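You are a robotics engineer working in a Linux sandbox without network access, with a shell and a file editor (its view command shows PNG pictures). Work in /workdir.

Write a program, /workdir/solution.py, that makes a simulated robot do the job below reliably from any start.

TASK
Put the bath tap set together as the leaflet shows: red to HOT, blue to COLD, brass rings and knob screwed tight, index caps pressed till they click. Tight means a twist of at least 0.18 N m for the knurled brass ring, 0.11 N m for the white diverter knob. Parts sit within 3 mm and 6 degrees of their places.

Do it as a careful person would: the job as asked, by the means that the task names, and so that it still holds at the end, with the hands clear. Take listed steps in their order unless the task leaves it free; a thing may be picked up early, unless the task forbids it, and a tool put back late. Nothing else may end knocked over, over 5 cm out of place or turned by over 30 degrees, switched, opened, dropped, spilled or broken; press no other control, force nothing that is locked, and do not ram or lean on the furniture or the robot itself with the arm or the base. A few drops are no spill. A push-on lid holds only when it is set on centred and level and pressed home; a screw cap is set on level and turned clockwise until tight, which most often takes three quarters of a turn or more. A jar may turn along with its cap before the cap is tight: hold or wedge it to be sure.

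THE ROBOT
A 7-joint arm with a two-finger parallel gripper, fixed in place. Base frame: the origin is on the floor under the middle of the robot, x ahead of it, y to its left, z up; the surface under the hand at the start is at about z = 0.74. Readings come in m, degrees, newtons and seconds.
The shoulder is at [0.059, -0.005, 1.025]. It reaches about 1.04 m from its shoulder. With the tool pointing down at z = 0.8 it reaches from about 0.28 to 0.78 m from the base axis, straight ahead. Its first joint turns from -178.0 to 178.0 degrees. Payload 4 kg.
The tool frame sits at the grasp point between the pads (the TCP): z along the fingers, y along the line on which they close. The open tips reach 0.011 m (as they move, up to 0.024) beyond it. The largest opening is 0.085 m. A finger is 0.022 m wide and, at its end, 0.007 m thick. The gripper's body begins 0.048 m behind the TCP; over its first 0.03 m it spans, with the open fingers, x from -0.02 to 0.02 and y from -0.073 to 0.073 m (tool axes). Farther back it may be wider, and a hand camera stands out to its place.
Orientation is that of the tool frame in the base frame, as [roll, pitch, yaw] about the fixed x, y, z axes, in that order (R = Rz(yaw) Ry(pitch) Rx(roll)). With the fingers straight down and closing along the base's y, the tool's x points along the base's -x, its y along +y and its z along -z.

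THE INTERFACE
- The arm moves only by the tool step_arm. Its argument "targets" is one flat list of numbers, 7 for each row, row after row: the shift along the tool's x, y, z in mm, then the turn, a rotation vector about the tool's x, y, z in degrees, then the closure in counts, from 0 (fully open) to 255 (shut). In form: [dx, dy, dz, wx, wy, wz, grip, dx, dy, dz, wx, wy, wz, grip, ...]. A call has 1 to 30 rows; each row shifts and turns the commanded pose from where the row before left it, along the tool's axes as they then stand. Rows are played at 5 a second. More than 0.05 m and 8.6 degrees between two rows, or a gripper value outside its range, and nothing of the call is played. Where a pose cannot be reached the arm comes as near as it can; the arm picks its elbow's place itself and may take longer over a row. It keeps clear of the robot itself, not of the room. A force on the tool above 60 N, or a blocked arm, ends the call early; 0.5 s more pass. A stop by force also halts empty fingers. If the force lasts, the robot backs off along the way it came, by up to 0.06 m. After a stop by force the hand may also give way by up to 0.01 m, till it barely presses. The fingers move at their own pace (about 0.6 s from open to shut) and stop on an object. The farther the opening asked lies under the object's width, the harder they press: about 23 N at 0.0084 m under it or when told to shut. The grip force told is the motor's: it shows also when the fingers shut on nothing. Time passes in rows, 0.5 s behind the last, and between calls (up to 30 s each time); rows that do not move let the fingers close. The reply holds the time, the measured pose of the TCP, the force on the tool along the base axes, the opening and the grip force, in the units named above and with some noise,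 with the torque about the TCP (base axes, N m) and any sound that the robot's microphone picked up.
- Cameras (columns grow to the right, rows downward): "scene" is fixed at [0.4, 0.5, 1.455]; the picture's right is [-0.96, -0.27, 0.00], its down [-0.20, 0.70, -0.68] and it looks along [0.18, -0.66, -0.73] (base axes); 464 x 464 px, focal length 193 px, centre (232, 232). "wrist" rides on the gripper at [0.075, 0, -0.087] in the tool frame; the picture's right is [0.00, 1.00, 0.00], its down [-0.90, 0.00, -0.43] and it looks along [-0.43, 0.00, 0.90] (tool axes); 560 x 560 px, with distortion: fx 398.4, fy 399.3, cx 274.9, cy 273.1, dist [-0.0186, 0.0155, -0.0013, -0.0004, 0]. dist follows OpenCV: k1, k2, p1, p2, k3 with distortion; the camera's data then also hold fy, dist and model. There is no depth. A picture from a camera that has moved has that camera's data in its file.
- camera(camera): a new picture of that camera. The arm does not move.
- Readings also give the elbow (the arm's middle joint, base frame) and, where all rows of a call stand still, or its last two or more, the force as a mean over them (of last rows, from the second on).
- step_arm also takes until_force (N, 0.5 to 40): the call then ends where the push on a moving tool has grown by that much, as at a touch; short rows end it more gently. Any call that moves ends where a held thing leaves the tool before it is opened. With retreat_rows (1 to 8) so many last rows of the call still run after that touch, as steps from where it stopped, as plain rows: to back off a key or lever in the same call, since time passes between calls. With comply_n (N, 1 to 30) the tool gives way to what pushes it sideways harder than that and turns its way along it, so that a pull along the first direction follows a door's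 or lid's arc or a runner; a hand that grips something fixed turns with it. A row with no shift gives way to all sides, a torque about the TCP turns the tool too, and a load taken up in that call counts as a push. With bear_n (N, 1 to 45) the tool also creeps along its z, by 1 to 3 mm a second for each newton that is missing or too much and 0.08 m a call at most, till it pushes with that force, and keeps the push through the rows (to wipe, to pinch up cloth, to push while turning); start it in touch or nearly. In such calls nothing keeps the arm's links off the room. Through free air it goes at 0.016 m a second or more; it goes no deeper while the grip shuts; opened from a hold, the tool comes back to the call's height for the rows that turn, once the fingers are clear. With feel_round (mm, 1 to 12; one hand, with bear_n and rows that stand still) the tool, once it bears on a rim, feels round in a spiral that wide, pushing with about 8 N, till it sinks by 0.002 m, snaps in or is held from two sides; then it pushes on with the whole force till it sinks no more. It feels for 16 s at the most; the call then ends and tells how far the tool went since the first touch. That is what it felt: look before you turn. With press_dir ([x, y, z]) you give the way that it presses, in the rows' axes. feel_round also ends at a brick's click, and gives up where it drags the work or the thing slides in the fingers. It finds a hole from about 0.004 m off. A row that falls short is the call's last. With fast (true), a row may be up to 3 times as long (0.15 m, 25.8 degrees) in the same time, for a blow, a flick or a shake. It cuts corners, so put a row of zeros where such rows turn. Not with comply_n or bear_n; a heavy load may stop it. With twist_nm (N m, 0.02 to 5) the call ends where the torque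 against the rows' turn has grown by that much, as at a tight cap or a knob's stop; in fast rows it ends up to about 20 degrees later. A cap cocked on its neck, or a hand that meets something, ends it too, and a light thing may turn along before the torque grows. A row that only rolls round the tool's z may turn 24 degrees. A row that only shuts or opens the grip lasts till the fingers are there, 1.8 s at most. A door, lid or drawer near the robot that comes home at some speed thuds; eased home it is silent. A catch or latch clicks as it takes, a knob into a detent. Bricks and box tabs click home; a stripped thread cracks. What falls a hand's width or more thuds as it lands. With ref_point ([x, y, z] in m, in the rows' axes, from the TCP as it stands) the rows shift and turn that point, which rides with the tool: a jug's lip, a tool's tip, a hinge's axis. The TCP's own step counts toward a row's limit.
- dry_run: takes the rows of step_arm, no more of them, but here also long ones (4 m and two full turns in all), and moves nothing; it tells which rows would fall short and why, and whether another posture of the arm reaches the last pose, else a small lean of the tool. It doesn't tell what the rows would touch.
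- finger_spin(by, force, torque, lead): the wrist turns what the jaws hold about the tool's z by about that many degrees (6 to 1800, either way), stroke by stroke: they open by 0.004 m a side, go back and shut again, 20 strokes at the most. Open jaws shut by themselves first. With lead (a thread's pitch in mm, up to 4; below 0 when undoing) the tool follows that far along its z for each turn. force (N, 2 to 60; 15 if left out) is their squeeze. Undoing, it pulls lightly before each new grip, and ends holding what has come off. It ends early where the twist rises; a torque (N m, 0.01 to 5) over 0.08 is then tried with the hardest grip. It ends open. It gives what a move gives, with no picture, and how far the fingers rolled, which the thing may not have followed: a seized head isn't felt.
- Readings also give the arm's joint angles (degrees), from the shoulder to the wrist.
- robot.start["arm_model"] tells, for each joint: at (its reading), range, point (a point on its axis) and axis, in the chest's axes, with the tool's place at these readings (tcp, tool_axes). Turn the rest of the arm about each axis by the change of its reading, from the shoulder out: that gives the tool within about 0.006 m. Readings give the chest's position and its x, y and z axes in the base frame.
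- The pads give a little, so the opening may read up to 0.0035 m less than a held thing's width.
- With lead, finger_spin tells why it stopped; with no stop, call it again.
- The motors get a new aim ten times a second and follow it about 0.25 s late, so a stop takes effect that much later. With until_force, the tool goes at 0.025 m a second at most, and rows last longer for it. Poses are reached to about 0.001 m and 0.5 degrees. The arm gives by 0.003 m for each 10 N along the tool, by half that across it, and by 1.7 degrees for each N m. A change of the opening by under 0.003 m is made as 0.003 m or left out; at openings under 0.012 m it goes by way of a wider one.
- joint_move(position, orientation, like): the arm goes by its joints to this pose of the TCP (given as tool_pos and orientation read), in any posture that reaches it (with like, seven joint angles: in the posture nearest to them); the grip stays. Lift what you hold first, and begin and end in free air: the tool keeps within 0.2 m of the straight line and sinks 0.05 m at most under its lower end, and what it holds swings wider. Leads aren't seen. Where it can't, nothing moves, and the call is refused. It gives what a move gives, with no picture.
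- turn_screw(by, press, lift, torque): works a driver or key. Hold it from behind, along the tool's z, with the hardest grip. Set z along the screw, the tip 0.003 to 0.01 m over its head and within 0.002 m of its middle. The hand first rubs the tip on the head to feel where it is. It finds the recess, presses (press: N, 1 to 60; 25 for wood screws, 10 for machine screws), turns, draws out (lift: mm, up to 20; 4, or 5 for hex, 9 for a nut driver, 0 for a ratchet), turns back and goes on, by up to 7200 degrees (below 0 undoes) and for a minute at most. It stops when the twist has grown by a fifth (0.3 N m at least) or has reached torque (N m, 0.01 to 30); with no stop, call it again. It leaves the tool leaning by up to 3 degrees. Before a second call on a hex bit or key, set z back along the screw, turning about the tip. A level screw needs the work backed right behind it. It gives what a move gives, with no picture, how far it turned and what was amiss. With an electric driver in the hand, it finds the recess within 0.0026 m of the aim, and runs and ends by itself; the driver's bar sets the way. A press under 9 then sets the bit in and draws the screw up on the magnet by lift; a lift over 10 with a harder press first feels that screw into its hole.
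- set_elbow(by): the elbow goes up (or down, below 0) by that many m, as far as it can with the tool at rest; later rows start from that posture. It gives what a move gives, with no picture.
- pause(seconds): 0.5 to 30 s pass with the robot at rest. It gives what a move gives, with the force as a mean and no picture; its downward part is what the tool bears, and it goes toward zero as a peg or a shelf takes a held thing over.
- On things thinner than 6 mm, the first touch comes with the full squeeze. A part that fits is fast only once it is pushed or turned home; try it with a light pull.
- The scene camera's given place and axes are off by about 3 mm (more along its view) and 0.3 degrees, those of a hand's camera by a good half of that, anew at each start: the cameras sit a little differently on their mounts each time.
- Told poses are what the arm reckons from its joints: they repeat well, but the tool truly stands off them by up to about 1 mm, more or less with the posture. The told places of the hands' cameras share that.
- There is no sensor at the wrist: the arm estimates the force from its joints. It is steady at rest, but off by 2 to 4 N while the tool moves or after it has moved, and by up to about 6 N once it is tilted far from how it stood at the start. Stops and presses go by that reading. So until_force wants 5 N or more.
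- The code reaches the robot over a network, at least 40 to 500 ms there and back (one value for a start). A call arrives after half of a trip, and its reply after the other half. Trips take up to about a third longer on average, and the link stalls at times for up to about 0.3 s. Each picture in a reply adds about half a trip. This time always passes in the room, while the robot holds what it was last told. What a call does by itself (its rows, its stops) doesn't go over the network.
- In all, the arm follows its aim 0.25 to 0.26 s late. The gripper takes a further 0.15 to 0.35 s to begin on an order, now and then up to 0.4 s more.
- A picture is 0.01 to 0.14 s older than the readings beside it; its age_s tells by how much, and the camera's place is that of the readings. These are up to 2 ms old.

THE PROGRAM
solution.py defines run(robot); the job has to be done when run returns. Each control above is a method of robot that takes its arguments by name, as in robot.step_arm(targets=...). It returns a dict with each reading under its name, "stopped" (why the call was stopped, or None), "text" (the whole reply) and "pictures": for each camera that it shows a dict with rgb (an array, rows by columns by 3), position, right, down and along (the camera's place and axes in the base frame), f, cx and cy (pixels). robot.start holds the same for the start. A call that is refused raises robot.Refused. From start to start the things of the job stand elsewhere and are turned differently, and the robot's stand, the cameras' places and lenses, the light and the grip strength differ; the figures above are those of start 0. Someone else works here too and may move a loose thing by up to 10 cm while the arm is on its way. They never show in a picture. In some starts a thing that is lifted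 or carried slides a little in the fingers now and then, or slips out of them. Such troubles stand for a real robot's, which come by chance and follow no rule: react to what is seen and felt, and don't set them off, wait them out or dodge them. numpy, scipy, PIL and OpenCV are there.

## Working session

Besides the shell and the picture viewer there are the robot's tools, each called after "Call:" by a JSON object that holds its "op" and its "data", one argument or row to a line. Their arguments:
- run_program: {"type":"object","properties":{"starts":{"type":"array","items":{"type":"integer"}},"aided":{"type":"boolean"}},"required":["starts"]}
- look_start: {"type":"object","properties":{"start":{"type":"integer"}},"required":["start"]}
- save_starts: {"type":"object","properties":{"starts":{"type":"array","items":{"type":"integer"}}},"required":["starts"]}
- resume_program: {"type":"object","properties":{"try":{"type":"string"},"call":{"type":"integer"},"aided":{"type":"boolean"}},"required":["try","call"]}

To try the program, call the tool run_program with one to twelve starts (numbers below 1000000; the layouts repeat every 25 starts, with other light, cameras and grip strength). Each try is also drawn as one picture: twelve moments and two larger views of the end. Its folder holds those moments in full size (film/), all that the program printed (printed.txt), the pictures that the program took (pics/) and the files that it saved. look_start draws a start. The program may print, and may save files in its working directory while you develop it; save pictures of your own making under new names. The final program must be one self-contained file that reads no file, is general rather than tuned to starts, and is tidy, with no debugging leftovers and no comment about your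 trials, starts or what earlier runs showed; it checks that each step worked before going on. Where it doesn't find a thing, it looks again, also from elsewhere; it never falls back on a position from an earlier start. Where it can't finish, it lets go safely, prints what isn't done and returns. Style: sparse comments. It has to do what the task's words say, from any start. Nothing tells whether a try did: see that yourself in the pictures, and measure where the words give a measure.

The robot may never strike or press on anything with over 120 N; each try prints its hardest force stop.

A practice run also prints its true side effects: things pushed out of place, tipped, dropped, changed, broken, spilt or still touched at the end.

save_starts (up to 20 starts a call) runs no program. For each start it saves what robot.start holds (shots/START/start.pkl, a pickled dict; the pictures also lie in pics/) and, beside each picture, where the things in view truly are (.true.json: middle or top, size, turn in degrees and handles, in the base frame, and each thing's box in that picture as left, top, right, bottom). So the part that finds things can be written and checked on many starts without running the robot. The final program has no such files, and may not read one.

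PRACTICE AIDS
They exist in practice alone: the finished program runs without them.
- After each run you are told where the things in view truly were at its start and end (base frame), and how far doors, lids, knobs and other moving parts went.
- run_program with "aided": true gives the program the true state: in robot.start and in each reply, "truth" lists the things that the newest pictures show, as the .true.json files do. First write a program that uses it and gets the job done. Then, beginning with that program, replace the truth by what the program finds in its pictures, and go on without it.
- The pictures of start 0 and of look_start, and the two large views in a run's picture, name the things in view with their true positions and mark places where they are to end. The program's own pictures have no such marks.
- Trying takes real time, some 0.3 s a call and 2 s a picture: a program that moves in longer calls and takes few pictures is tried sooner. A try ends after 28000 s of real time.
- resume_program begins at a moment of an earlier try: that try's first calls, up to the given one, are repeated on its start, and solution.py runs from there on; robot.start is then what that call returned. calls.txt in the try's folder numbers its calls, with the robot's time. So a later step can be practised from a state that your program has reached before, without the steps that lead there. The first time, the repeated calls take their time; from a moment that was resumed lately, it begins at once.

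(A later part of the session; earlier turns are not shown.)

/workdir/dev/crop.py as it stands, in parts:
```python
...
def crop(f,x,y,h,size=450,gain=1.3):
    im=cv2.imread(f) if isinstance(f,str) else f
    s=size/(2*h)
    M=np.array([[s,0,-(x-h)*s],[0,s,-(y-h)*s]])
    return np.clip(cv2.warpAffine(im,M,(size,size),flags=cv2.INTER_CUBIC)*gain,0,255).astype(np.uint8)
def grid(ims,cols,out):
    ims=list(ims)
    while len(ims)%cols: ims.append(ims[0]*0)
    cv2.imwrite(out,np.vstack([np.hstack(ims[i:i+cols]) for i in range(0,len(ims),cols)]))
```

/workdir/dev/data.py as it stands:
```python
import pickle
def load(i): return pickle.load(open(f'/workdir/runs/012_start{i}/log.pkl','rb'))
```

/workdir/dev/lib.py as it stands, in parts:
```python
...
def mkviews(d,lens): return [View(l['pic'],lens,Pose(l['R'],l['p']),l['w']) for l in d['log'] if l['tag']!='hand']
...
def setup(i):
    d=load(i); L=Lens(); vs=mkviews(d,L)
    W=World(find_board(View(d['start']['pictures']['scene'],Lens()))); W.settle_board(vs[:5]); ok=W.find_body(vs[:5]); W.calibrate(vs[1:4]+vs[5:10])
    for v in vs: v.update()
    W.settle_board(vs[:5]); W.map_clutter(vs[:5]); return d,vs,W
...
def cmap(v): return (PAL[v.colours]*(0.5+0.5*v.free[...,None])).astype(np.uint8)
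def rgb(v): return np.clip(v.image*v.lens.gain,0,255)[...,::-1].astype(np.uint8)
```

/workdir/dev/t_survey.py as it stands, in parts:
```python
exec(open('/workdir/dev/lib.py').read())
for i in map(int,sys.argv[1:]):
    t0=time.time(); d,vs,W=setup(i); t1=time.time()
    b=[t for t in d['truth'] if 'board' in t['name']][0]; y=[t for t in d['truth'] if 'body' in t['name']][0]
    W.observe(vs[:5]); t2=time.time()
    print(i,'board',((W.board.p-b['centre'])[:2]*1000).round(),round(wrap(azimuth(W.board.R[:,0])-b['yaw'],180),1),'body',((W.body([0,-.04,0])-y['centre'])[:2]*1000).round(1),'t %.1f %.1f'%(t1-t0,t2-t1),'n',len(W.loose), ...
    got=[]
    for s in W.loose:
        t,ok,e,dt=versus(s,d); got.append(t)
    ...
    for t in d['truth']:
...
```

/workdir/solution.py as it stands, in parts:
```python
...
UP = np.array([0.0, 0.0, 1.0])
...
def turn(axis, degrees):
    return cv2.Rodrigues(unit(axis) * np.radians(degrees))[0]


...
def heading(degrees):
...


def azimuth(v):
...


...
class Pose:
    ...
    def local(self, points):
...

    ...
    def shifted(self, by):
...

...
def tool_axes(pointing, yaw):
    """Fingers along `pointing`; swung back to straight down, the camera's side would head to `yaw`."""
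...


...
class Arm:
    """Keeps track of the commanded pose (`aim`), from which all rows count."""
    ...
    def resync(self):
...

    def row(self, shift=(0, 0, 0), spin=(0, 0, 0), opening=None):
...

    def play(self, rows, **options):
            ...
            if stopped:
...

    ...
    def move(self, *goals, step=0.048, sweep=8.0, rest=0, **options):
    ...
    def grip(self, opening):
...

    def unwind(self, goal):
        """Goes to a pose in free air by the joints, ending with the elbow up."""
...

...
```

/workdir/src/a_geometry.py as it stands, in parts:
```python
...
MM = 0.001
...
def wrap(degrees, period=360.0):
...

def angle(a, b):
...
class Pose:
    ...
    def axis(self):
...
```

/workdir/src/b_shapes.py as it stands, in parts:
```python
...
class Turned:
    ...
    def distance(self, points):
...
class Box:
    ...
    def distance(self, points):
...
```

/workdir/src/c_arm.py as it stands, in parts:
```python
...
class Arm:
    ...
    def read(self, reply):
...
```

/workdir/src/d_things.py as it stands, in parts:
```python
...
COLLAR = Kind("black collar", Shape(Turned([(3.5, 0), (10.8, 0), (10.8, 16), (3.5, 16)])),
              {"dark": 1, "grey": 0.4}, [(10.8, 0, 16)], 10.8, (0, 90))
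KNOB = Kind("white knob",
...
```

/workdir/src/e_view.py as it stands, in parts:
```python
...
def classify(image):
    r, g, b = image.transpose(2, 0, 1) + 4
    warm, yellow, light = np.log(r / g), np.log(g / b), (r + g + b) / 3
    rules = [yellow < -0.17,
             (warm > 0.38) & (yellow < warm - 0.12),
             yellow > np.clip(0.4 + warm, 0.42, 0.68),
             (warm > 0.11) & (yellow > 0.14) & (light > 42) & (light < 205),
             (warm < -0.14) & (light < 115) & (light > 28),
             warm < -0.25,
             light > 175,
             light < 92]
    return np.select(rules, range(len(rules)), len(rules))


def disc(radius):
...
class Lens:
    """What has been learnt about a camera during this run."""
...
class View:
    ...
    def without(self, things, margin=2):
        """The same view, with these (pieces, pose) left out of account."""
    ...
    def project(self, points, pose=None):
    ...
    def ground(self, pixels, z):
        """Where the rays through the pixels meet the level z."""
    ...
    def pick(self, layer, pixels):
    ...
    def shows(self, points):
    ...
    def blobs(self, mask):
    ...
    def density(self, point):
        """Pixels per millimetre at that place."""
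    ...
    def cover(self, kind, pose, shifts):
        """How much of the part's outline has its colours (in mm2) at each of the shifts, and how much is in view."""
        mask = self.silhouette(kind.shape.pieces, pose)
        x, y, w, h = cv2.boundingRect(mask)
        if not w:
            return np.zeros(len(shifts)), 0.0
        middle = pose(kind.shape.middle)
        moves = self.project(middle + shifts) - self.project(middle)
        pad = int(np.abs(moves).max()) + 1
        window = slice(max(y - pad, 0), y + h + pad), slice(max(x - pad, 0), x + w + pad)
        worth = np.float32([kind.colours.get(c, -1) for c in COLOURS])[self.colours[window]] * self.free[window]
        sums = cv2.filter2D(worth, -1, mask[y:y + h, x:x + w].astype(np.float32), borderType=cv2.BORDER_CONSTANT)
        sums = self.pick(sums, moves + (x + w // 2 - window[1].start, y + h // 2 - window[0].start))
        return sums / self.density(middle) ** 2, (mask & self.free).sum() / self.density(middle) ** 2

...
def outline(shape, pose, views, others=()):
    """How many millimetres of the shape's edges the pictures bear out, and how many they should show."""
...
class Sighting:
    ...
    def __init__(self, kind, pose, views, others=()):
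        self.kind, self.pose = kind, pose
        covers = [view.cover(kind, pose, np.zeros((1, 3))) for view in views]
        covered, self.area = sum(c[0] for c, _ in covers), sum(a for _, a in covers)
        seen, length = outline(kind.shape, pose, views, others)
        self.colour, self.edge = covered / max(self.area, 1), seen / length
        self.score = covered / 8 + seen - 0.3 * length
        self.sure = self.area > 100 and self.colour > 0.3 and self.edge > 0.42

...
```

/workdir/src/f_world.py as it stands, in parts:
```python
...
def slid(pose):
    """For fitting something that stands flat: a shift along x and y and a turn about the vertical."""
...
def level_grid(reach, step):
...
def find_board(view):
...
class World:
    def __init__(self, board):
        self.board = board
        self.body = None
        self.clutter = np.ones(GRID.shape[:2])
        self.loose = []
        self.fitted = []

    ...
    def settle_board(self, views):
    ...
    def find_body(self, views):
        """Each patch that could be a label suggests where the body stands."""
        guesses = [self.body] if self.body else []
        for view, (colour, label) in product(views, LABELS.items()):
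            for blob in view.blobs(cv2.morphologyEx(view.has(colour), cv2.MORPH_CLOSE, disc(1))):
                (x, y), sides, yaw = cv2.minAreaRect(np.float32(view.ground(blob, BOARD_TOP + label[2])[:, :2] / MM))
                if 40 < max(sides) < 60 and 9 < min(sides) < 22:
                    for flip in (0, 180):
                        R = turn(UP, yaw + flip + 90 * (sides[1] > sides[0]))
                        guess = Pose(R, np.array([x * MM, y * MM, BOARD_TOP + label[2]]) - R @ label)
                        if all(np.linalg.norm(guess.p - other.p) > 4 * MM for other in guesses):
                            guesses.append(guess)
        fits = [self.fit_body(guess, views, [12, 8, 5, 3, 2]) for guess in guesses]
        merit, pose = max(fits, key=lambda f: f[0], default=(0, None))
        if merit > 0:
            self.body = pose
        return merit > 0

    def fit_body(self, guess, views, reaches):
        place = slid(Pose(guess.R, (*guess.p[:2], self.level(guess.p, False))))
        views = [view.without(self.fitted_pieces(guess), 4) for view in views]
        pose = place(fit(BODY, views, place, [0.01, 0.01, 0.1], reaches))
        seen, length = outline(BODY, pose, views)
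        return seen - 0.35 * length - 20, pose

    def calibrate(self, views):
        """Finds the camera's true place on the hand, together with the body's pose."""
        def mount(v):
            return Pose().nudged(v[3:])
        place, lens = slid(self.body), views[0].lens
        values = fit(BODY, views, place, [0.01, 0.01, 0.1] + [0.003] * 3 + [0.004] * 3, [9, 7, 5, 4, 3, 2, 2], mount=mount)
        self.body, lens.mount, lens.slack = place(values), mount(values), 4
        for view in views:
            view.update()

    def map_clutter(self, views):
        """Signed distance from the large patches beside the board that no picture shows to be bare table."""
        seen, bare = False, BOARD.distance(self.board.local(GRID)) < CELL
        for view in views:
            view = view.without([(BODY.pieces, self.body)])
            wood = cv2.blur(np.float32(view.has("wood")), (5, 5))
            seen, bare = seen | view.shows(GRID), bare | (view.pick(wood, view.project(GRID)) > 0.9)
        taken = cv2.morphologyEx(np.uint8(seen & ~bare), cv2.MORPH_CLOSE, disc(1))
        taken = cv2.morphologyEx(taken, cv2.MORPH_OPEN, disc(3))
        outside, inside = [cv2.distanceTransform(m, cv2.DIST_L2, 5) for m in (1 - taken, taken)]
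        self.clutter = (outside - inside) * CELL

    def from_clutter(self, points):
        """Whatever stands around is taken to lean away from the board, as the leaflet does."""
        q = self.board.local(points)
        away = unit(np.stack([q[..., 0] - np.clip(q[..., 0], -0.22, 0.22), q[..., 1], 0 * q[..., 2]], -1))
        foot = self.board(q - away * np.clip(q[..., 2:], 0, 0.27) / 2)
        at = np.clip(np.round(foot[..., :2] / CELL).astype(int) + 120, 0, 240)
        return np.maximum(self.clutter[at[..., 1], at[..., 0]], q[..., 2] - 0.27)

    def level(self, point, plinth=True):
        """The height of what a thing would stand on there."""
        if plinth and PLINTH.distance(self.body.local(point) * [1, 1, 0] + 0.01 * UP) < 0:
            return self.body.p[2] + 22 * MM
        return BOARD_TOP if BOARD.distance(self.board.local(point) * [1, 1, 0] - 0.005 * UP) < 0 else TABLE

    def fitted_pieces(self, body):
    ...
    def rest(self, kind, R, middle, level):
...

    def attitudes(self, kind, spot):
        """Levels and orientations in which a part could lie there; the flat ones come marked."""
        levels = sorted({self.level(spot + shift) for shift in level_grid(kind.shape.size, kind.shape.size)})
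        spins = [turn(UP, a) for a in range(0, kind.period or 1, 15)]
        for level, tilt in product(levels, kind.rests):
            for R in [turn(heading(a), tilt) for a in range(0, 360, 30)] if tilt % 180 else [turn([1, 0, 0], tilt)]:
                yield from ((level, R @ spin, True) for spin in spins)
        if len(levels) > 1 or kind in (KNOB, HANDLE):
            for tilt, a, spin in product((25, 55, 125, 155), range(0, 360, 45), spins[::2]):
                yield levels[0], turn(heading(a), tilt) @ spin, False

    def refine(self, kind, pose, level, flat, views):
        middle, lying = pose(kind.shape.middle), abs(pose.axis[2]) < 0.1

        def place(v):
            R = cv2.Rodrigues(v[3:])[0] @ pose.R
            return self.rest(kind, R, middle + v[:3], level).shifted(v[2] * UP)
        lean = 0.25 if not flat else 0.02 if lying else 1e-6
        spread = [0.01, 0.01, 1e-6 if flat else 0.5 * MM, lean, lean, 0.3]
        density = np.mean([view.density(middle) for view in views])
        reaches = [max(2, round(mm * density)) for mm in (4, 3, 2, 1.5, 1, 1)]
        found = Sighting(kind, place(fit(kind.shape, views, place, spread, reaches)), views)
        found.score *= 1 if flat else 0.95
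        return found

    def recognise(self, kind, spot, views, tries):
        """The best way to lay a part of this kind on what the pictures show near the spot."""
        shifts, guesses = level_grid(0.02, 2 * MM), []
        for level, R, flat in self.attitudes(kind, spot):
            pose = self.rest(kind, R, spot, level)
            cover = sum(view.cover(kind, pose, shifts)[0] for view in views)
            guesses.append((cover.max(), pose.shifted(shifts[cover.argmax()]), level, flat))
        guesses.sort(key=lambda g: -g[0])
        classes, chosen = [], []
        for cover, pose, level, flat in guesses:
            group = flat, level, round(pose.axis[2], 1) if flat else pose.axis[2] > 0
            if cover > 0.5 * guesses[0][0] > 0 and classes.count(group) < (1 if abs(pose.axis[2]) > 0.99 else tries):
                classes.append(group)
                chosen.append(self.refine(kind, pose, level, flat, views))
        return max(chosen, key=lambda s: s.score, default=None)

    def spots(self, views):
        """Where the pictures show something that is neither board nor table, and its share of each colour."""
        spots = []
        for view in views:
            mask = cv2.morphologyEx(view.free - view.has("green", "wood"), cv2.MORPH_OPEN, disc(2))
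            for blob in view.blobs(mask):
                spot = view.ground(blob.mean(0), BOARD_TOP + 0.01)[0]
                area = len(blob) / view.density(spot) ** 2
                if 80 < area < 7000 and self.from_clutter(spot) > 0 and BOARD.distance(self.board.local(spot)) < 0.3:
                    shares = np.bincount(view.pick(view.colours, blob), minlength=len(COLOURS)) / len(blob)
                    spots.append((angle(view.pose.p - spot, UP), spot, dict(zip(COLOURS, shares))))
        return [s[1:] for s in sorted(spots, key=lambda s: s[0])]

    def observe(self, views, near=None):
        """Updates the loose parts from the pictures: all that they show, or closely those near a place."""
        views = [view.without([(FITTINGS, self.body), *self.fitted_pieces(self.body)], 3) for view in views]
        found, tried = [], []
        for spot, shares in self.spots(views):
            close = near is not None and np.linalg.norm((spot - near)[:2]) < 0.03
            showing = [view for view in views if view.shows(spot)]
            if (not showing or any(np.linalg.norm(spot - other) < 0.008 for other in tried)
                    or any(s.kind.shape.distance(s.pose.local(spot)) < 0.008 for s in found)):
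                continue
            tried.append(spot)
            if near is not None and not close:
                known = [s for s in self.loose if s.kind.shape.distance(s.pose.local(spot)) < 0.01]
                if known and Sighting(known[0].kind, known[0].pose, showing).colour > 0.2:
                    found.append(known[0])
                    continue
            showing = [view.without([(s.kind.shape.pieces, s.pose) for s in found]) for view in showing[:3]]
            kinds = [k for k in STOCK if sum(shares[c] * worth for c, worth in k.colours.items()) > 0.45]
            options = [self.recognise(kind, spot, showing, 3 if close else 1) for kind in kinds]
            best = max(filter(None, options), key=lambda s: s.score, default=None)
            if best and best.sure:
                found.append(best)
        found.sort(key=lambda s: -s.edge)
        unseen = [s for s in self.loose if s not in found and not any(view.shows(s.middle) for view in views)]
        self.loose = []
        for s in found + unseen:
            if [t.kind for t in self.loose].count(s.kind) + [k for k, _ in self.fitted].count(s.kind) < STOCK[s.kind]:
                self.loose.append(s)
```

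View /workdir/v/a.png

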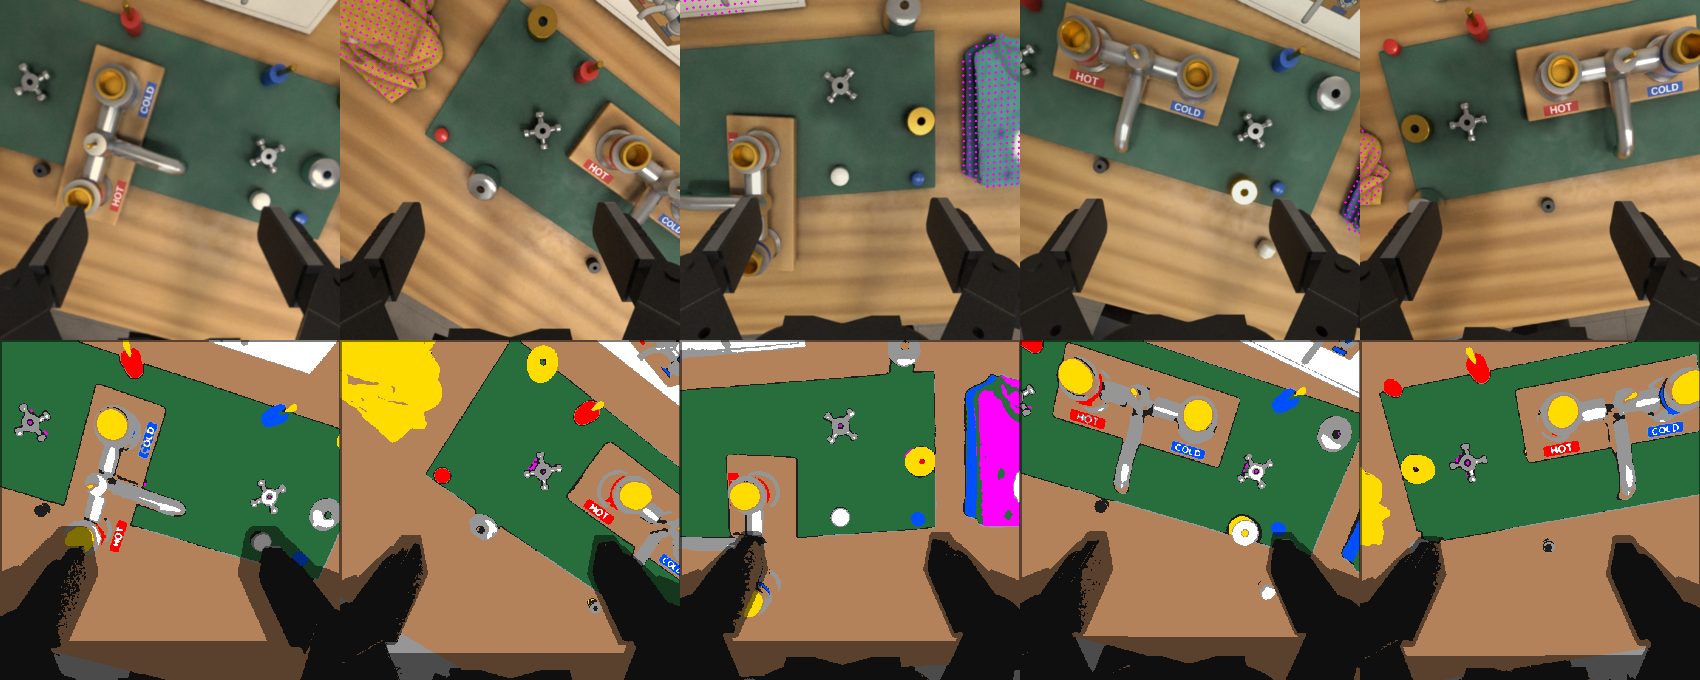

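```bash
cd /workdir && cat > dev/x_rock.py <<'EOF'

def run(robot):
    out=open('out.txt','w',1)
    def print(*a): out.write(' '.join(map(str,a))+'\n')
    arm=Arm(robot); T=robot.start['truth']
    y=[t for t in T if t['name']=='bath tap body'][0]; b=[t for t in T if 'board' in t['name']][0]
    p=np.array(y['centre'])+0.04*heading(y['yaw']+90); p[2]=.75; B=Pose(turn(UP,y['yaw']),p); Bd=Pose(turn(UP,b['yaw']),b['centre'])
    x=max((HOT,COLD),key=lambda x:abs(Bd.local(B([x,0,0]))[1])); print('overhang',[round(abs(Bd.local(B([x,0,0]))[1])-.12,3) for x in (HOT,0,COLD)])
    az=azimuth(p); arm.unwind(Pose(tool_axes(-UP,az), heading(az)*0.45+UP*1.1))
    arm.grip(0); P=B([x,0.015,0.084]); G=Pose(tool_axes(-UP,azimuth(P)),P+UP*0.024)
    arm.move(G.shifted(UP*0.06),G.shifted(UP*0.008),rest=2)
    def st(tag):
        r=robot.camera(camera='wrist'); y=[t for t in r['truth'] if t['name']=='bath tap body']
        print(tag,((arm.pose.p-G.p)*1000).round(1),arm.force,y and (y[0]['centre'],y[0]['tilt'],y[0]['foot_top_z']))
    st('above')
    arm.move(G.shifted(-UP*0.003),until_force=5); st('touch')
    for n in (6,12,24,40):
        arm.play([arm.row()]*8,bear_n=n); st(n)
    arm.resync(); arm.move(arm.pose.shifted(UP*0.06),rest=2); st('off')
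EOF
cat src/[a-d]*.py dev/x_rock.py > solution.py
```

```text
(no output)
```

Call:
{"op": "run_program", "data": {
  "starts": [6,2],
  "aided": true
}}

```text
start 6: the program ran to its end; ended at 25 s after 16 calls; force stops 0; side effects: none; picture: runs/013_start6/film.png
truly, at the start (base frame, m): bath tap body middle [0.199, -0.533, 0.802], turned -99.0 degrees; red tap cartridge middle [0.223, -0.705, 0.788], turned -103.0 degrees; chrome shroud middle [0.477, -0.7, 0.765], turned -30.0 degrees; cross handle middle [0.354, -0.604, 0.762], turned -143.0 degrees; blue tap cartridge middle [0.015, -0.669, 0.788], turned -8.0 degrees; chrome shroud middle [-0.092, -0.543, 0.765], turned 172.0 degrees; cross handle middle [-0.003, -0.555, 0.762], turned -143.0 degrees; black diverter collar middle [0.34, -0.474, 0.748], turned 64.0 degrees; knurled brass ring middle [0.438, -0.49, 0.757], turned 2.0 degrees; red index cap middle [0.46, -0.59, 0.756], turned -32.0 degrees; knurled brass ring middle [-0.116, -0.659, 0.761], turned 55.0 degrees; blue index cap middle [-0.084, -0.463, 0.756], turned 159.0 degrees; white diverter knob middle [-0.009, -0.485, 0.762], turned 81.0 degrees; green work board middle [0.174, -0.59, 0.745], turned 172.0 degrees
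truly, at the end (base frame, m): bath tap body middle [0.199, -0.533, 0.802], turned -99.0 degrees; red tap cartridge middle [0.223, -0.705, 0.788], turned -103.0 degrees; chrome shroud middle [0.477, -0.7, 0.765], turned -30.0 degrees; cross handle middle [0.354, -0.604, 0.762], turned -143.0 degrees; blue tap cartridge middle [0.015, -0.669, 0.788], turned -8.0 degrees; chrome shroud middle [-0.092, -0.543, 0.765], turned 172.0 degrees; cross handle middle [-0.003, -0.556, 0.762], turned -143.0 degrees; black diverter collar middle [0.34, -0.474, 0.748], turned 64.0 degrees; knurled brass ring middle [0.438, -0.49, 0.757], turned 2.0 degrees; red index cap middle [0.46, -0.59, 0.756], turned -32.0 degrees; knurled brass ring middle [-0.116, -0.659, 0.761], turned 55.0 degrees; blue index cap middle [-0.084, -0.463, 0.756], turned 159.0 degrees; white diverter knob middle [-0.009, -0.485, 0.762], turned 81.0 degrees; green work board middle [0.174, -0.59, 0.745], turned 172.0 degrees; tap leaflet middle [0.164, -0.861, 0.873], turned 173.0 degrees; yellow pyjama top middle [0.634, -0.643, 0.772], its own corners (two of the hem, then the upper outer ends) [[0.555, -0.637, 0.741], [0.628, -0.639, 0.741], [0.669, -0.748, 0.741], [0.59, -0.56, 0.741]], the middle of its top edge [0.714, -0.677, 0.745], 20% lying open

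start 2: the program crashed; ended at 0 s after 0 calls; force stops 0; side effects: none; picture: runs/013_start2/film.png
truly, at the start (base frame, m): bath tap body middle [0.187, -0.44, 0.802], turned 82.0 degrees; red tap cartridge middle [0.369, -0.619, 0.788], turned 179.0 degrees; chrome shroud middle [0.503, -0.478, 0.765], turned 61.0 degrees; cross handle middle [0.371, -0.539, 0.762], turned -136.0 degrees; blue tap cartridge middle [0.265, -0.658, 0.788], turned 136.0 degrees; chrome shroud middle [-0.087, -0.679, 0.761], turned 3.0 degrees; cross handle middle [0.009, -0.589, 0.762], turned 47.0 degrees; black diverter collar middle [0.343, -0.432, 0.758], turned -48.0 degrees; knurled brass ring middle [0.493, -0.661, 0.761], turned -54.0 degrees; knurled brass ring middle [-0.105, -0.528, 0.761], turned 54.0 degrees; blue index cap middle [-0.1, -0.438, 0.756], turned 60.0 degrees; white diverter knob middle [0.023, -0.456, 0.762], turned 179.0 degrees; yellow pyjama top middle [0.656, -0.551, 0.772], its own corners (two of the hem, then the upper outer ends) [[0.576, -0.553, 0.741], [0.649, -0.547, 0.741], [0.702, -0.651, 0.741], [0.603, -0.472, 0.741]], the middle of its top edge [0.739, -0.576, 0.745], 20% lying open
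truly, at the end (base frame, m): bath tap body middle [0.187, -0.44, 0.802], turned 82.0 degrees; red tap cartridge middle [0.369, -0.619, 0.788], turned 179.0 degrees; chrome shroud middle [0.503, -0.478, 0.765], turned 61.0 degrees; cross handle middle [0.371, -0.539, 0.762], turned -136.0 degrees; blue tap cartridge middle [0.265, -0.658, 0.788], turned 136.0 degrees; chrome shroud middle [-0.087, -0.679, 0.761], turned 3.0 degrees; cross handle middle [0.009, -0.589, 0.762], turned 47.0 degrees; black diverter collar middle [0.343, -0.432, 0.758], turned -48.0 degrees; knurled brass ring middle [0.493, -0.661, 0.761], turned -54.0 degrees; knurled brass ring middle [-0.105, -0.528, 0.761], turned 54.0 degrees; blue index cap middle [-0.1, -0.438, 0.756], turned 60.0 degrees; white diverter knob middle [0.023, -0.456, 0.762], turned 179.0 degrees; yellow pyjama top middle [0.656, -0.551, 0.772], its own corners (two of the hem, then the upper outer ends) [[0.576, -0.553, 0.741], [0.649, -0.547, 0.741], [0.702, -0.651, 0.741], [0.603, -0.472, 0.741]], the middle of its top edge [0.739, -0.576, 0.745], 20% lying open
Traceback (most recent call last):
  File "solution.py", line 437, in run
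    y=[t for t in T if t['name']=='bath tap body'][0]; b=[t for t in T if 'board' in t['name']][0]
                                                         ~~~~~~~~~~~~~~~~~~~~~~~~~~~~~~~~~~~~~~^^^
IndexError: list index out of range
```

```bash
cd /workdir && cat runs/013_start6/out.txt; python3 -c "
exec(open('dev/lib.py').read())
for i in range(12):
    d=load(i); T=d['truth']; y=[t for t in T if t['name']=='bath tap body'][0]; b=[t for t in T if 'board' in t['name']][0]
    p=np.array(y['centre'])+0.04*heading(y['yaw']+90); B=Pose(turn(UP,y['yaw']),p); Bd=Pose(turn(UP,b['yaw']),b['centre'])
    print(i,[round(float(abs(Bd.local(B([x,0,0]))[1])-.12),3) for x in (HOT,0,COLD)],round(wrap(y['yaw']-b['yaw'])),Bd.local(np.array(y['centre']))[:2])
"
```

```text
overhang [np.float64(0.014), np.float64(-0.061), np.float64(-0.104)]
above [-0.5  0.4  7.4] [ 0.6 -0.8  0.4] ([0.199, -0.533, 0.802], 0, [0.75, 0.855])
touch [-0.4  0.5 -0.1] [ 0.3 -0.7  1.9] ([0.199, -0.533, 0.802], 0, [0.75, 0.855])
6 [-0.3  0.4 -0.1] [-0.1  0.6  6.7] ([0.199, -0.533, 0.802], 0, [0.75, 0.855])
12 [-0.3  0.4 -0.1] [-0.7  1.8 11.3] ([0.199, -0.533, 0.802], 0, [0.75, 0.855])
24 [-0.3  0.3 -0.2] [-2.1  4.6 23.4] ([0.199, -0.533, 0.802], 0, [0.75, 0.855])
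40 [-0.3  0.2 -0.2] [-4.5 10.6 39.3] ([0.199, -0.533, 0.802], 0, [0.75, 0.855])
off [ 0.   0.  37.2] [ 0.2  0.6 -0.2] ([0.199, -0.533, 0.802], 0, [0.75, 0.855])
0 [-0.09, -0.09, -0.09] 0 [ 0.   -0.01]
1 [-0.09, -0.09, -0.09] 0 [ 0.   -0.01]
2 [-0.085, -0.01, 0.064] -97 [ 0.006 -0.105]
3 [-0.09, -0.09, -0.09] 0 [ 0.   -0.01]
4 [-0.029, -0.101, -0.066] 75 [-0.003 -0.029]
5 [-0.089, -0.089, -0.089] 0 [ 0.    -0.009]
6 [0.014, -0.061, -0.104] 89 [-0.017 -0.06 ]
7 [-0.09, -0.09, -0.09] 0 [ 0.   -0.01]
8 [-0.09, -0.09, -0.09] 0 [-0.   -0.01]
9 [-0.086, -0.013, 0.059] -76 [-0.002 -0.116]
10 [-0.09, -0.09, -0.09] 0 [-0.001 -0.01 ]
11 [-0.09, -0.09, -0.09] 0 [-0.   -0.01]
```

```bash
cd /workdir && python3 - <<'EOF'
s=open('dev/x_rock.py').read()
s=s.replace("; b=[t for t in T if 'board' in t['name']][0]","").replace("; Bd=Pose(turn(UP,b['yaw']),b['centre'])","")
i=s.index("    x=max("); j=s.index("\n",i)
s=s[:i]+"    x=COLD"+s[j:]
s=s.replace("(6,12,24,40)","(3,6,9,12,24,40)")
open('dev/x_rock.py','w').write(s)
EOF
cat src/[a-d]*.py dev/x_rock.py > solution.py
```

```text
(no output)
```

Call:
{"op": "run_program", "data": {
  "starts": [2],
  "aided": true
}}

```text
start 2: the program ran to its end; ended at 32 s after 20 calls; force stops 0; side effects: none; picture: runs/014_start2/film.png
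truly, at the start (base frame, m): bath tap body middle [0.187, -0.44, 0.802], turned 82.0 degrees; red tap cartridge middle [0.369, -0.619, 0.788], turned 179.0 degrees; chrome shroud middle [0.503, -0.478, 0.765], turned 61.0 degrees; cross handle middle [0.371, -0.539, 0.762], turned -136.0 degrees; blue tap cartridge middle [0.265, -0.658, 0.788], turned 136.0 degrees; chrome shroud middle [-0.087, -0.679, 0.761], turned 3.0 degrees; cross handle middle [0.009, -0.589, 0.762], turned 47.0 degrees; black diverter collar middle [0.343, -0.432, 0.758], turned -48.0 degrees; knurled brass ring middle [0.493, -0.661, 0.761], turned -54.0 degrees; knurled brass ring middle [-0.105, -0.528, 0.761], turned 54.0 degrees; blue index cap middle [-0.1, -0.438, 0.756], turned 60.0 degrees; white diverter knob middle [0.023, -0.456, 0.762], turned 179.0 degrees; yellow pyjama top middle [0.656, -0.551, 0.772], its own corners (two of the hem, then the upper outer ends) [[0.576, -0.553, 0.741], [0.649, -0.547, 0.741], [0.702, -0.651, 0.741], [0.603, -0.472, 0.741]], the middle of its top edge [0.739, -0.576, 0.745], 20% lying open
truly, at the end (base frame, m): bath tap body middle [0.187, -0.44, 0.802], turned 82.0 degrees; red tap cartridge middle [0.369, -0.62, 0.788], turned 179.0 degrees; chrome shroud middle [0.503, -0.478, 0.765], turned 61.0 degrees; cross handle middle [0.371, -0.54, 0.762], turned -136.0 degrees; blue tap cartridge middle [0.265, -0.658, 0.788], turned 136.0 degrees; chrome shroud middle [-0.087, -0.68, 0.761], turned 3.0 degrees; cross handle middle [0.009, -0.589, 0.762], turned 47.0 degrees; knurled brass ring middle [0.493, -0.662, 0.761], turned -54.0 degrees; knurled brass ring middle [-0.105, -0.528, 0.761], turned 54.0 degrees; blue index cap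 middle [-0.1, -0.439, 0.756], turned 60.0 degrees; white diverter knob middle [0.023, -0.456, 0.762], turned 179.0 degrees; green work board middle [0.191, -0.545, 0.745], turned 179.0 degrees
```

```bash
cd /workdir && cat runs/014_start2/out.txt
```

```text
above [-0.7  0.3  8.4] [-2.6 -1.3  2.4] ([0.187, -0.44, 0.802], 0, [0.75, 0.855])
touch [-0.7 -0.2 -0.1] [-0.7  0.3  2.6] ([0.187, -0.44, 0.802], 0, [0.75, 0.855])
3 [-0.6 -0.3 -0.1] [-0.7  0.1  2.2] ([0.187, -0.44, 0.802], 0, [0.75, 0.855])
6 [-0.6 -0.3 -0.1] [-1.   0.9  4.7] ([0.187, -0.44, 0.802], 0, [0.75, 0.855])
9 [-0.6 -0.2 -0.1] [-1.1  2.   9.3] ([0.187, -0.44, 0.802], 0, [0.75, 0.855])
12 [-0.5  0.6 -0.7] [-3.2  3.5 12.2] ([0.187, -0.439, 0.803], 1, [0.748, 0.857])
24 [-0.3  2.5 -4.9] [-2.8  9.8 23.9] ([0.187, -0.435, 0.804], 5, [0.74, 0.867])
40 [-0.3  2.6 -5. ] [-4.1 13.9 40.6] ([0.187, -0.435, 0.804], 5, [0.74, 0.867])
off [ 0.6 -0.  39.1] [-1.1  0.5  1. ] ([0.187, -0.44, 0.802], 0, [0.75, 0.855])
```

```bash
cd /workdir && python3 - <<'EOF'
def sub(f,a,b,n=1):
    s=open(f).read(); assert s.count(a)>=1,(f,a); open(f,'w').write(s.replace(a,b))
open('dev/ed.py','w').write('''def sub(f,a,b):
    f='/workdir/src/'+[x for x in __import__('os').listdir('/workdir/src') if x.startswith(f+'_')][0]
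    s=open(f).read(); assert s.count(a)==1,(f,s.count(a),a); open(f,'w').write(s.replace(a,b))
def between(f,a,b,new):
    f='/workdir/src/'+[x for x in __import__('os').listdir('/workdir/src') if x.startswith(f+'_')][0]
    s=open(f).read(); assert s.count(a)==1,(f,s.count(a),a); i=s.index(a); j=s.index(b,i+len(a)) if b else len(s); open(f,'w').write(s[:i]+new+s[j:])
''')
exec(open('dev/ed.py').read())
between('f','    def fit_body(','    def calibrate','''    def board_edge(self, point):
        """The outward direction of the board's long edge nearest to the point, and how far beyond it that lies."""
        across = self.board.local(point)[1]
        return self.board.R[:, 1] * np.sign(across), abs(across) - 0.12

    def stances(self, guess):
        """The body stands flat or, where it overhangs the board, perhaps with one end down on the table."""
        flat = Pose(turn(UP, azimuth(guess.R[:, 0])), (*guess.p[:2], BOARD_TOP))
        outward, beyond = self.board_edge(flat.p)
        ends = beyond + (flat(PLINTH.corners) - flat.p) @ outward
        if ends.min() > 0:
            return [flat.shifted((TABLE - BOARD_TOP) * UP)]
        if beyond < -0.03:
            return [flat]
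        hinge = Pose(p=flat.p - beyond * outward)
        tip = Pose(turn(np.cross(UP, outward), np.degrees((BOARD_TOP - TABLE) / ends.max())))
        return [flat, hinge @ tip @ hinge.inv @ flat]

    def fit_body(self, guess, views, reaches):
        views = [view.without(self.fitted_pieces(guess), 4) for view in views]
        fits = []
        for stance in self.stances(guess):
            place = slid(stance)
            pose = place(fit(BODY, views, place, [0.01, 0.01, 0.1], reaches))
            seen, length = outline(BODY, pose, views)
            fits.append((seen - 0.35 * length - 20, pose))
        return max(fits, key=lambda f: f[0])

''')
between('f','    def map_clutter(','    def from_clutter','''    def map_clutter(self, views):
        """Signed distance from the large patches beside the board that no picture has shown to be bare table."""
        self.bare |= BOARD.distance(self.board.local(GRID)) < CELL
        self.bare |= BODY.distance(self.body.local(GRID)) < 0.05
        for view in views:
            wood = cv2.blur(np.float32(view.has("wood")), (5, 5))
            self.bare |= view.pick(wood, view.project(GRID)) > 0.9
        taken = cv2.morphologyEx(np.uint8(~self.bare), cv2.MORPH_CLOSE, disc(1))
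        taken = cv2.morphologyEx(taken, cv2.MORPH_OPEN, disc(4))
        outside, inside = [cv2.distanceTransform(m, cv2.DIST_L2, 5) for m in (1 - taken, taken)]
        self.clutter = (outside - inside) * CELL

''')
sub('f','        self.clutter = np.ones(GRID.shape[:2])\n','        self.bare = np.zeros(GRID.shape[:2], bool)\n        self.clutter = np.ones(GRID.shape[:2])\n')
sub('f','def level(self, point, plinth=True):','def level(self, point):')
sub('f','if plinth and PLINTH','if PLINTH')
sub('e','(light > 42) & (light < 205)','(light > 56) & (light < 205)')
sub('e','yellow > np.clip(0.4 + warm, 0.42, 0.68),','yellow > np.clip(0.4 + warm, 0.42, 0.72),')
sub('d','{"dark": 1, "grey": 0.4}','{"dark": 1, "grey": 0.5, "brass": 0, "wood": -0.6}')
sub('f','def attitudes(self, kind, spot):','def attitudes(self, kind, spot, closely):')
sub('f','if len(levels) > 1 or kind in (KNOB, HANDLE):','if len(levels) > 1 or closely:')
between('f','    def recognise(','    def spots','''    def recognise(self, kind, spot, views, closely):
        """The best way to lay a part of this kind on what the pictures show near the spot."""
        shifts, guesses = level_grid(0.02, 2 * MM), []
        for level, R, flat in self.attitudes(kind, spot, closely):
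            pose = self.rest(kind, R, spot, level)
            cover = sum(view.cover(kind, pose, shifts)[0] for view in views)
            guesses.append((cover.max(), pose.shifted(shifts[cover.argmax()]), level, flat))
        guesses.sort(key=lambda g: -g[0])
        groups, found = [], []
        for cover, pose, level, flat in guesses:
            group = flat, level, round(pose.axis[2]) if flat else pose.axis[2] > 0
            tries = 4 if closely and abs(pose.axis[2]) < 0.99 else 1
            if cover > 0.5 * guesses[0][0] > 0 and groups.count(group) < tries:
                groups.append(group)
                found.append(self.refine(kind, pose, level, flat, views))
        return max(found, key=lambda s: s.score, default=None)

    def candidates(self, spot, views):
        """The kinds whose colours and size suit what is at the spot."""
        shifts, covers = level_grid(0.02, 2 * MM), {}
        for kind in STOCK:
            poses = [self.rest(kind, turn(UP, a), spot, self.level(spot)) for a in range(0, kind.period or 1, 30)]
            covers[kind] = max(sum(view.cover(kind, pose, shifts)[0] for view in views).max() for pose in poses)
        return [kind for kind in STOCK if covers[kind] > max(0.5 * max(covers.values()), 40)]

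''')
between('f','    def spots(','    def observe','''    def spots(self, views):
        """Where the pictures show something that is neither board nor table; the most upright sights first."""
        spots = []
        for view in views:
            mask = cv2.morphologyEx(view.free - view.has("green", "wood"), cv2.MORPH_OPEN, disc(2))
            for blob in view.blobs(mask):
                spot = view.ground(blob.mean(0), BOARD_TOP + 0.01)[0]
                if 70 < len(blob) / view.density(spot) ** 2 < 7000 and self.from_clutter(spot) > 0:
                    spots.append((angle(view.pose.p - spot, UP), spot))
        return [spot for _, spot in sorted(spots, key=lambda s: s[0])]

''')
sub('f','for spot, shares in self.spots(views):','for spot in self.spots(views):')
between('f','            kinds = [k for k in STOCK','            best =','''            options = [self.recognise(kind, spot, showing, close) for kind in self.candidates(spot, showing)]
''')
sub('f','found.score *= 1 if flat else 0.95','found.score *= 0.92 if not flat else 0.95 if pose.axis[2] < 0.9 else 1')
EOF
export OMP_NUM_THREADS=1; python3 dev/t_survey.py 0 1 2 3 4 5 > v/o1.txt 2>&1 & OMP_NUM_THREADS=1 python3 dev/t_survey.py 6 7 8 9 10 11 > v/o2.txt 2>&1; wait; cat v/o1.txt v/o2.txt
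```

```text
0 board [ 0. -0.] 0.2 body [0.5 0.6] t 4.8 9.3 n 11 min c 0.47 e 0.71
    missing chrome shroud 22 [0, 0, 1, 1, 1]
1 board [-1.  1.] 0.3 body [-0.9 -0.5] t 3.1 8.5 n 12 min c 0.48 e 0.70
    blue index cap  1.1 mm tilt 180/0 c 0.94 e 0.70
2 board [0. 0.] -0.3 body [0.3 0.3] t 3.9 9.7 n 11 min c 0.56 e 0.74
    missing chrome shroud 14 [0, 0, 0, 1, 1]
3 board [-1. -0.] 0.2 body [-0.8 -0.1] t 3.2 5.8 n 11 min c 0.51 e 0.70
    missing knurled brass ring 0 [1, 1, 0, 0, 0]
4 board [-0. -0.] -0.4 body [ 0.1 -0.2] t 2.6 5.5 n 12 min c 0.67 e 0.69
5 board [ 1. -0.] -0.3 body [0.2 0.3] t 3.1 9.5 n 12 min c 0.62 e 0.77
    chrome shroud <> 330.7 mm tilt 90/0 c 1.00 e 0.99
    missing chrome shroud 19 [0, 0, 0, 0, 1]
Traceback (most recent call last):
  File "/workdir/dev/t_survey.py", line 3, in <module>
    t0=time.time(); d,vs,W=setup(i); t1=time.time()
                           ~~~~~^^^
  File "<string>", line 51, in setup
  File "/workdir/src/f_world.py", line 104, in calibrate
    values = fit(BODY, views, place, [0.01, 0.01, 0.1] + [0.003] * 3 + [0.004] * 3, [9, 7, 5, 4, 3, 2, 2], mount=mount)
  File "/workdir/src/e_view.py", line 154, in fit
    pose, poses = place(values), [place(v) for v in tried]
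                  ~~~~~^^^^^^^^
  File "/workdir/src/f_world.py", line 10, in <lambda>
    return lambda v: pose.nudged([v[0], v[1], 0, 0, 0, v[2]])
                     ^^^^^^^^^^^
AttributeError: 'NoneType' object has no attribute 'nudged'
```

```bash
cd /workdir && python3 - <<'EOF'
exec(open('dev/ed.py').read())
sub('f','cv2.MORPH_CLOSE, disc(1))):\n                (x, y)','cv2.MORPH_CLOSE, disc(2))):\n                (x, y)')
sub('f','if 40 < max(sides) < 60 and 9 < min(sides) < 22:','if 36 < max(sides) < 62 and 8 < min(sides) < 24:')
sub('e','''        return sums / self.density(middle) ** 2, (mask & self.free).sum() / self.density(middle) ** 2''','''        return sums / self.density(middle) ** 2, (mask & self.free).sum() / self.density(middle) ** 2''')
sub('e','self.sure = self.area > 100 and','self.sure = self.area > 1.2 * (kind.shape.size / MM) ** 2 * kind.bulk and')
sub('e','self.sure = self.area > 1.2 * (kind.shape.size / MM) ** 2 * kind.bulk and','self.sure = self.area > 2 * (kind.foot / MM) ** 2 and')
EOF
cat > dev/t2.py <<'EOF'
exec(open('/workdir/dev/lib.py').read())
ims=[]
for i,n,tl in ((0,'shroud',22),(2,'shroud',14),(3,'ring',0),(6,'body',0)):
    if i==6:
        d=load(i); L=Lens(); vs=mkviews(d,L)
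        W=World(find_board(View(d['start']['pictures']['scene'],Lens()))); W.settle_board(vs[:5]); print(W.find_body(vs[:5])); continue
    d,vs,W=setup(i); P=np.array([t for t in d['truth'] if n in t['name'] and t['tilt']==tl][0]['centre'])
    views=[v.without([(FITTINGS,W.body)],3) for v in vs[:5]]
    for sp in W.spots(views):
        if np.linalg.norm(sp-P)<0.04:
            sh=[v for v in views if v.shows(sp)][:3]; print(i,(sp-P)*1000,len(sh),[k.name for k in W.candidates(sp,sh)])
            for k in W.candidates(sp,sh):
                s=W.recognise(k,sp,sh,False); print('   ',k.name,'%.0f c %.2f e %.2f tilt %.0f'%(s.score,s.colour,s.edge,s.tilt),(s.middle-P)*1000)
    print(i,'clutter',W.from_clutter(P))
    for v in views:
        if v.shows(P): uv=v.project(P); ims+= [crop(rgb(v),*uv,50,170,1),crop(cmap(v),*uv,50,170,1)]
grid(ims,8,'v/a.png')
EOF
python3 dev/t2.py
```

```text
0 [-4.95  0.09 -3.  ] 3 ['chrome shroud', 'cross handle']
    chrome shroud 455 c 0.51 e 0.32 tilt 0 [2.789 0.121 2.5  ]
    cross handle 280 c 0.80 e 0.26 tilt 129 [-7.607  1.446  1.593]
0 [-3.449  5.51  -3.   ] 3 ['chrome shroud', 'cross handle']
    chrome shroud 469 c 0.54 e 0.31 tilt 0 [ 0.463 -0.167 -7.5  ]
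    cross handle 272 c 0.81 e 0.25 tilt 125 [-6.285  1.4    1.426]
0 [-6.623 -4.421 -3.   ] 3 ['chrome shroud', 'cross handle']
    chrome shroud 491 c 0.54 e 0.34 tilt 0 [-0.968  2.077 -7.5  ]
    cross handle 275 c 0.80 e 0.25 tilt 128 [-7.392  1.379  1.535]
0 clutter 0.17381396889686584
2 [ 1.376 -5.516 -1.   ] 2 ['chrome shroud', 'cross handle']
    chrome shroud 384 c 0.58 e 0.42 tilt 0 [ 0.266 -3.538  4.5  ]
    cross handle 155 c 0.78 e 0.17 tilt 25 [-0.723 -3.751 -5.114]
2 [-1.902 -1.122 -1.   ] 2 ['chrome shroud', 'cross handle']
    chrome shroud 382 c 0.59 e 0.36 tilt 0 [-0.129 -1.017 -5.5  ]
    cross handle 185 c 0.83 e 0.21 tilt 53 [-2.758 -1.012 -2.045]
2 [20.241 13.686 -1.   ] 3 ['chrome shroud', 'cross handle']
    chrome shroud 380 c 0.48 e 0.35 tilt 0 [ 0.015 -1.186 -5.5  ]
    cross handle 141 c 0.70 e 0.17 tilt 57 [ 2.605 -0.698 -0.53 ]
2 clutter 0.06590699404478073
3 [ 1.769  0.914 -1.   ] 3 ['brass ring']
    brass ring 889 c 0.94 e 0.83 tilt 0 [-0.3   -0.014 -0.35 ]
3 [ 1.761 -1.424 -1.   ] 3 ['brass ring']
    brass ring 896 c 0.94 e 0.84 tilt 0 [-0.312 -0.022 -0.35 ]
3 [-6.993 -5.127 -1.   ] 3 ['brass ring']
    brass ring 895 c 0.94 e 0.84 tilt 0 [-0.293 -0.007 -0.35 ]
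3 clutter 0.15181398391723633
True
```

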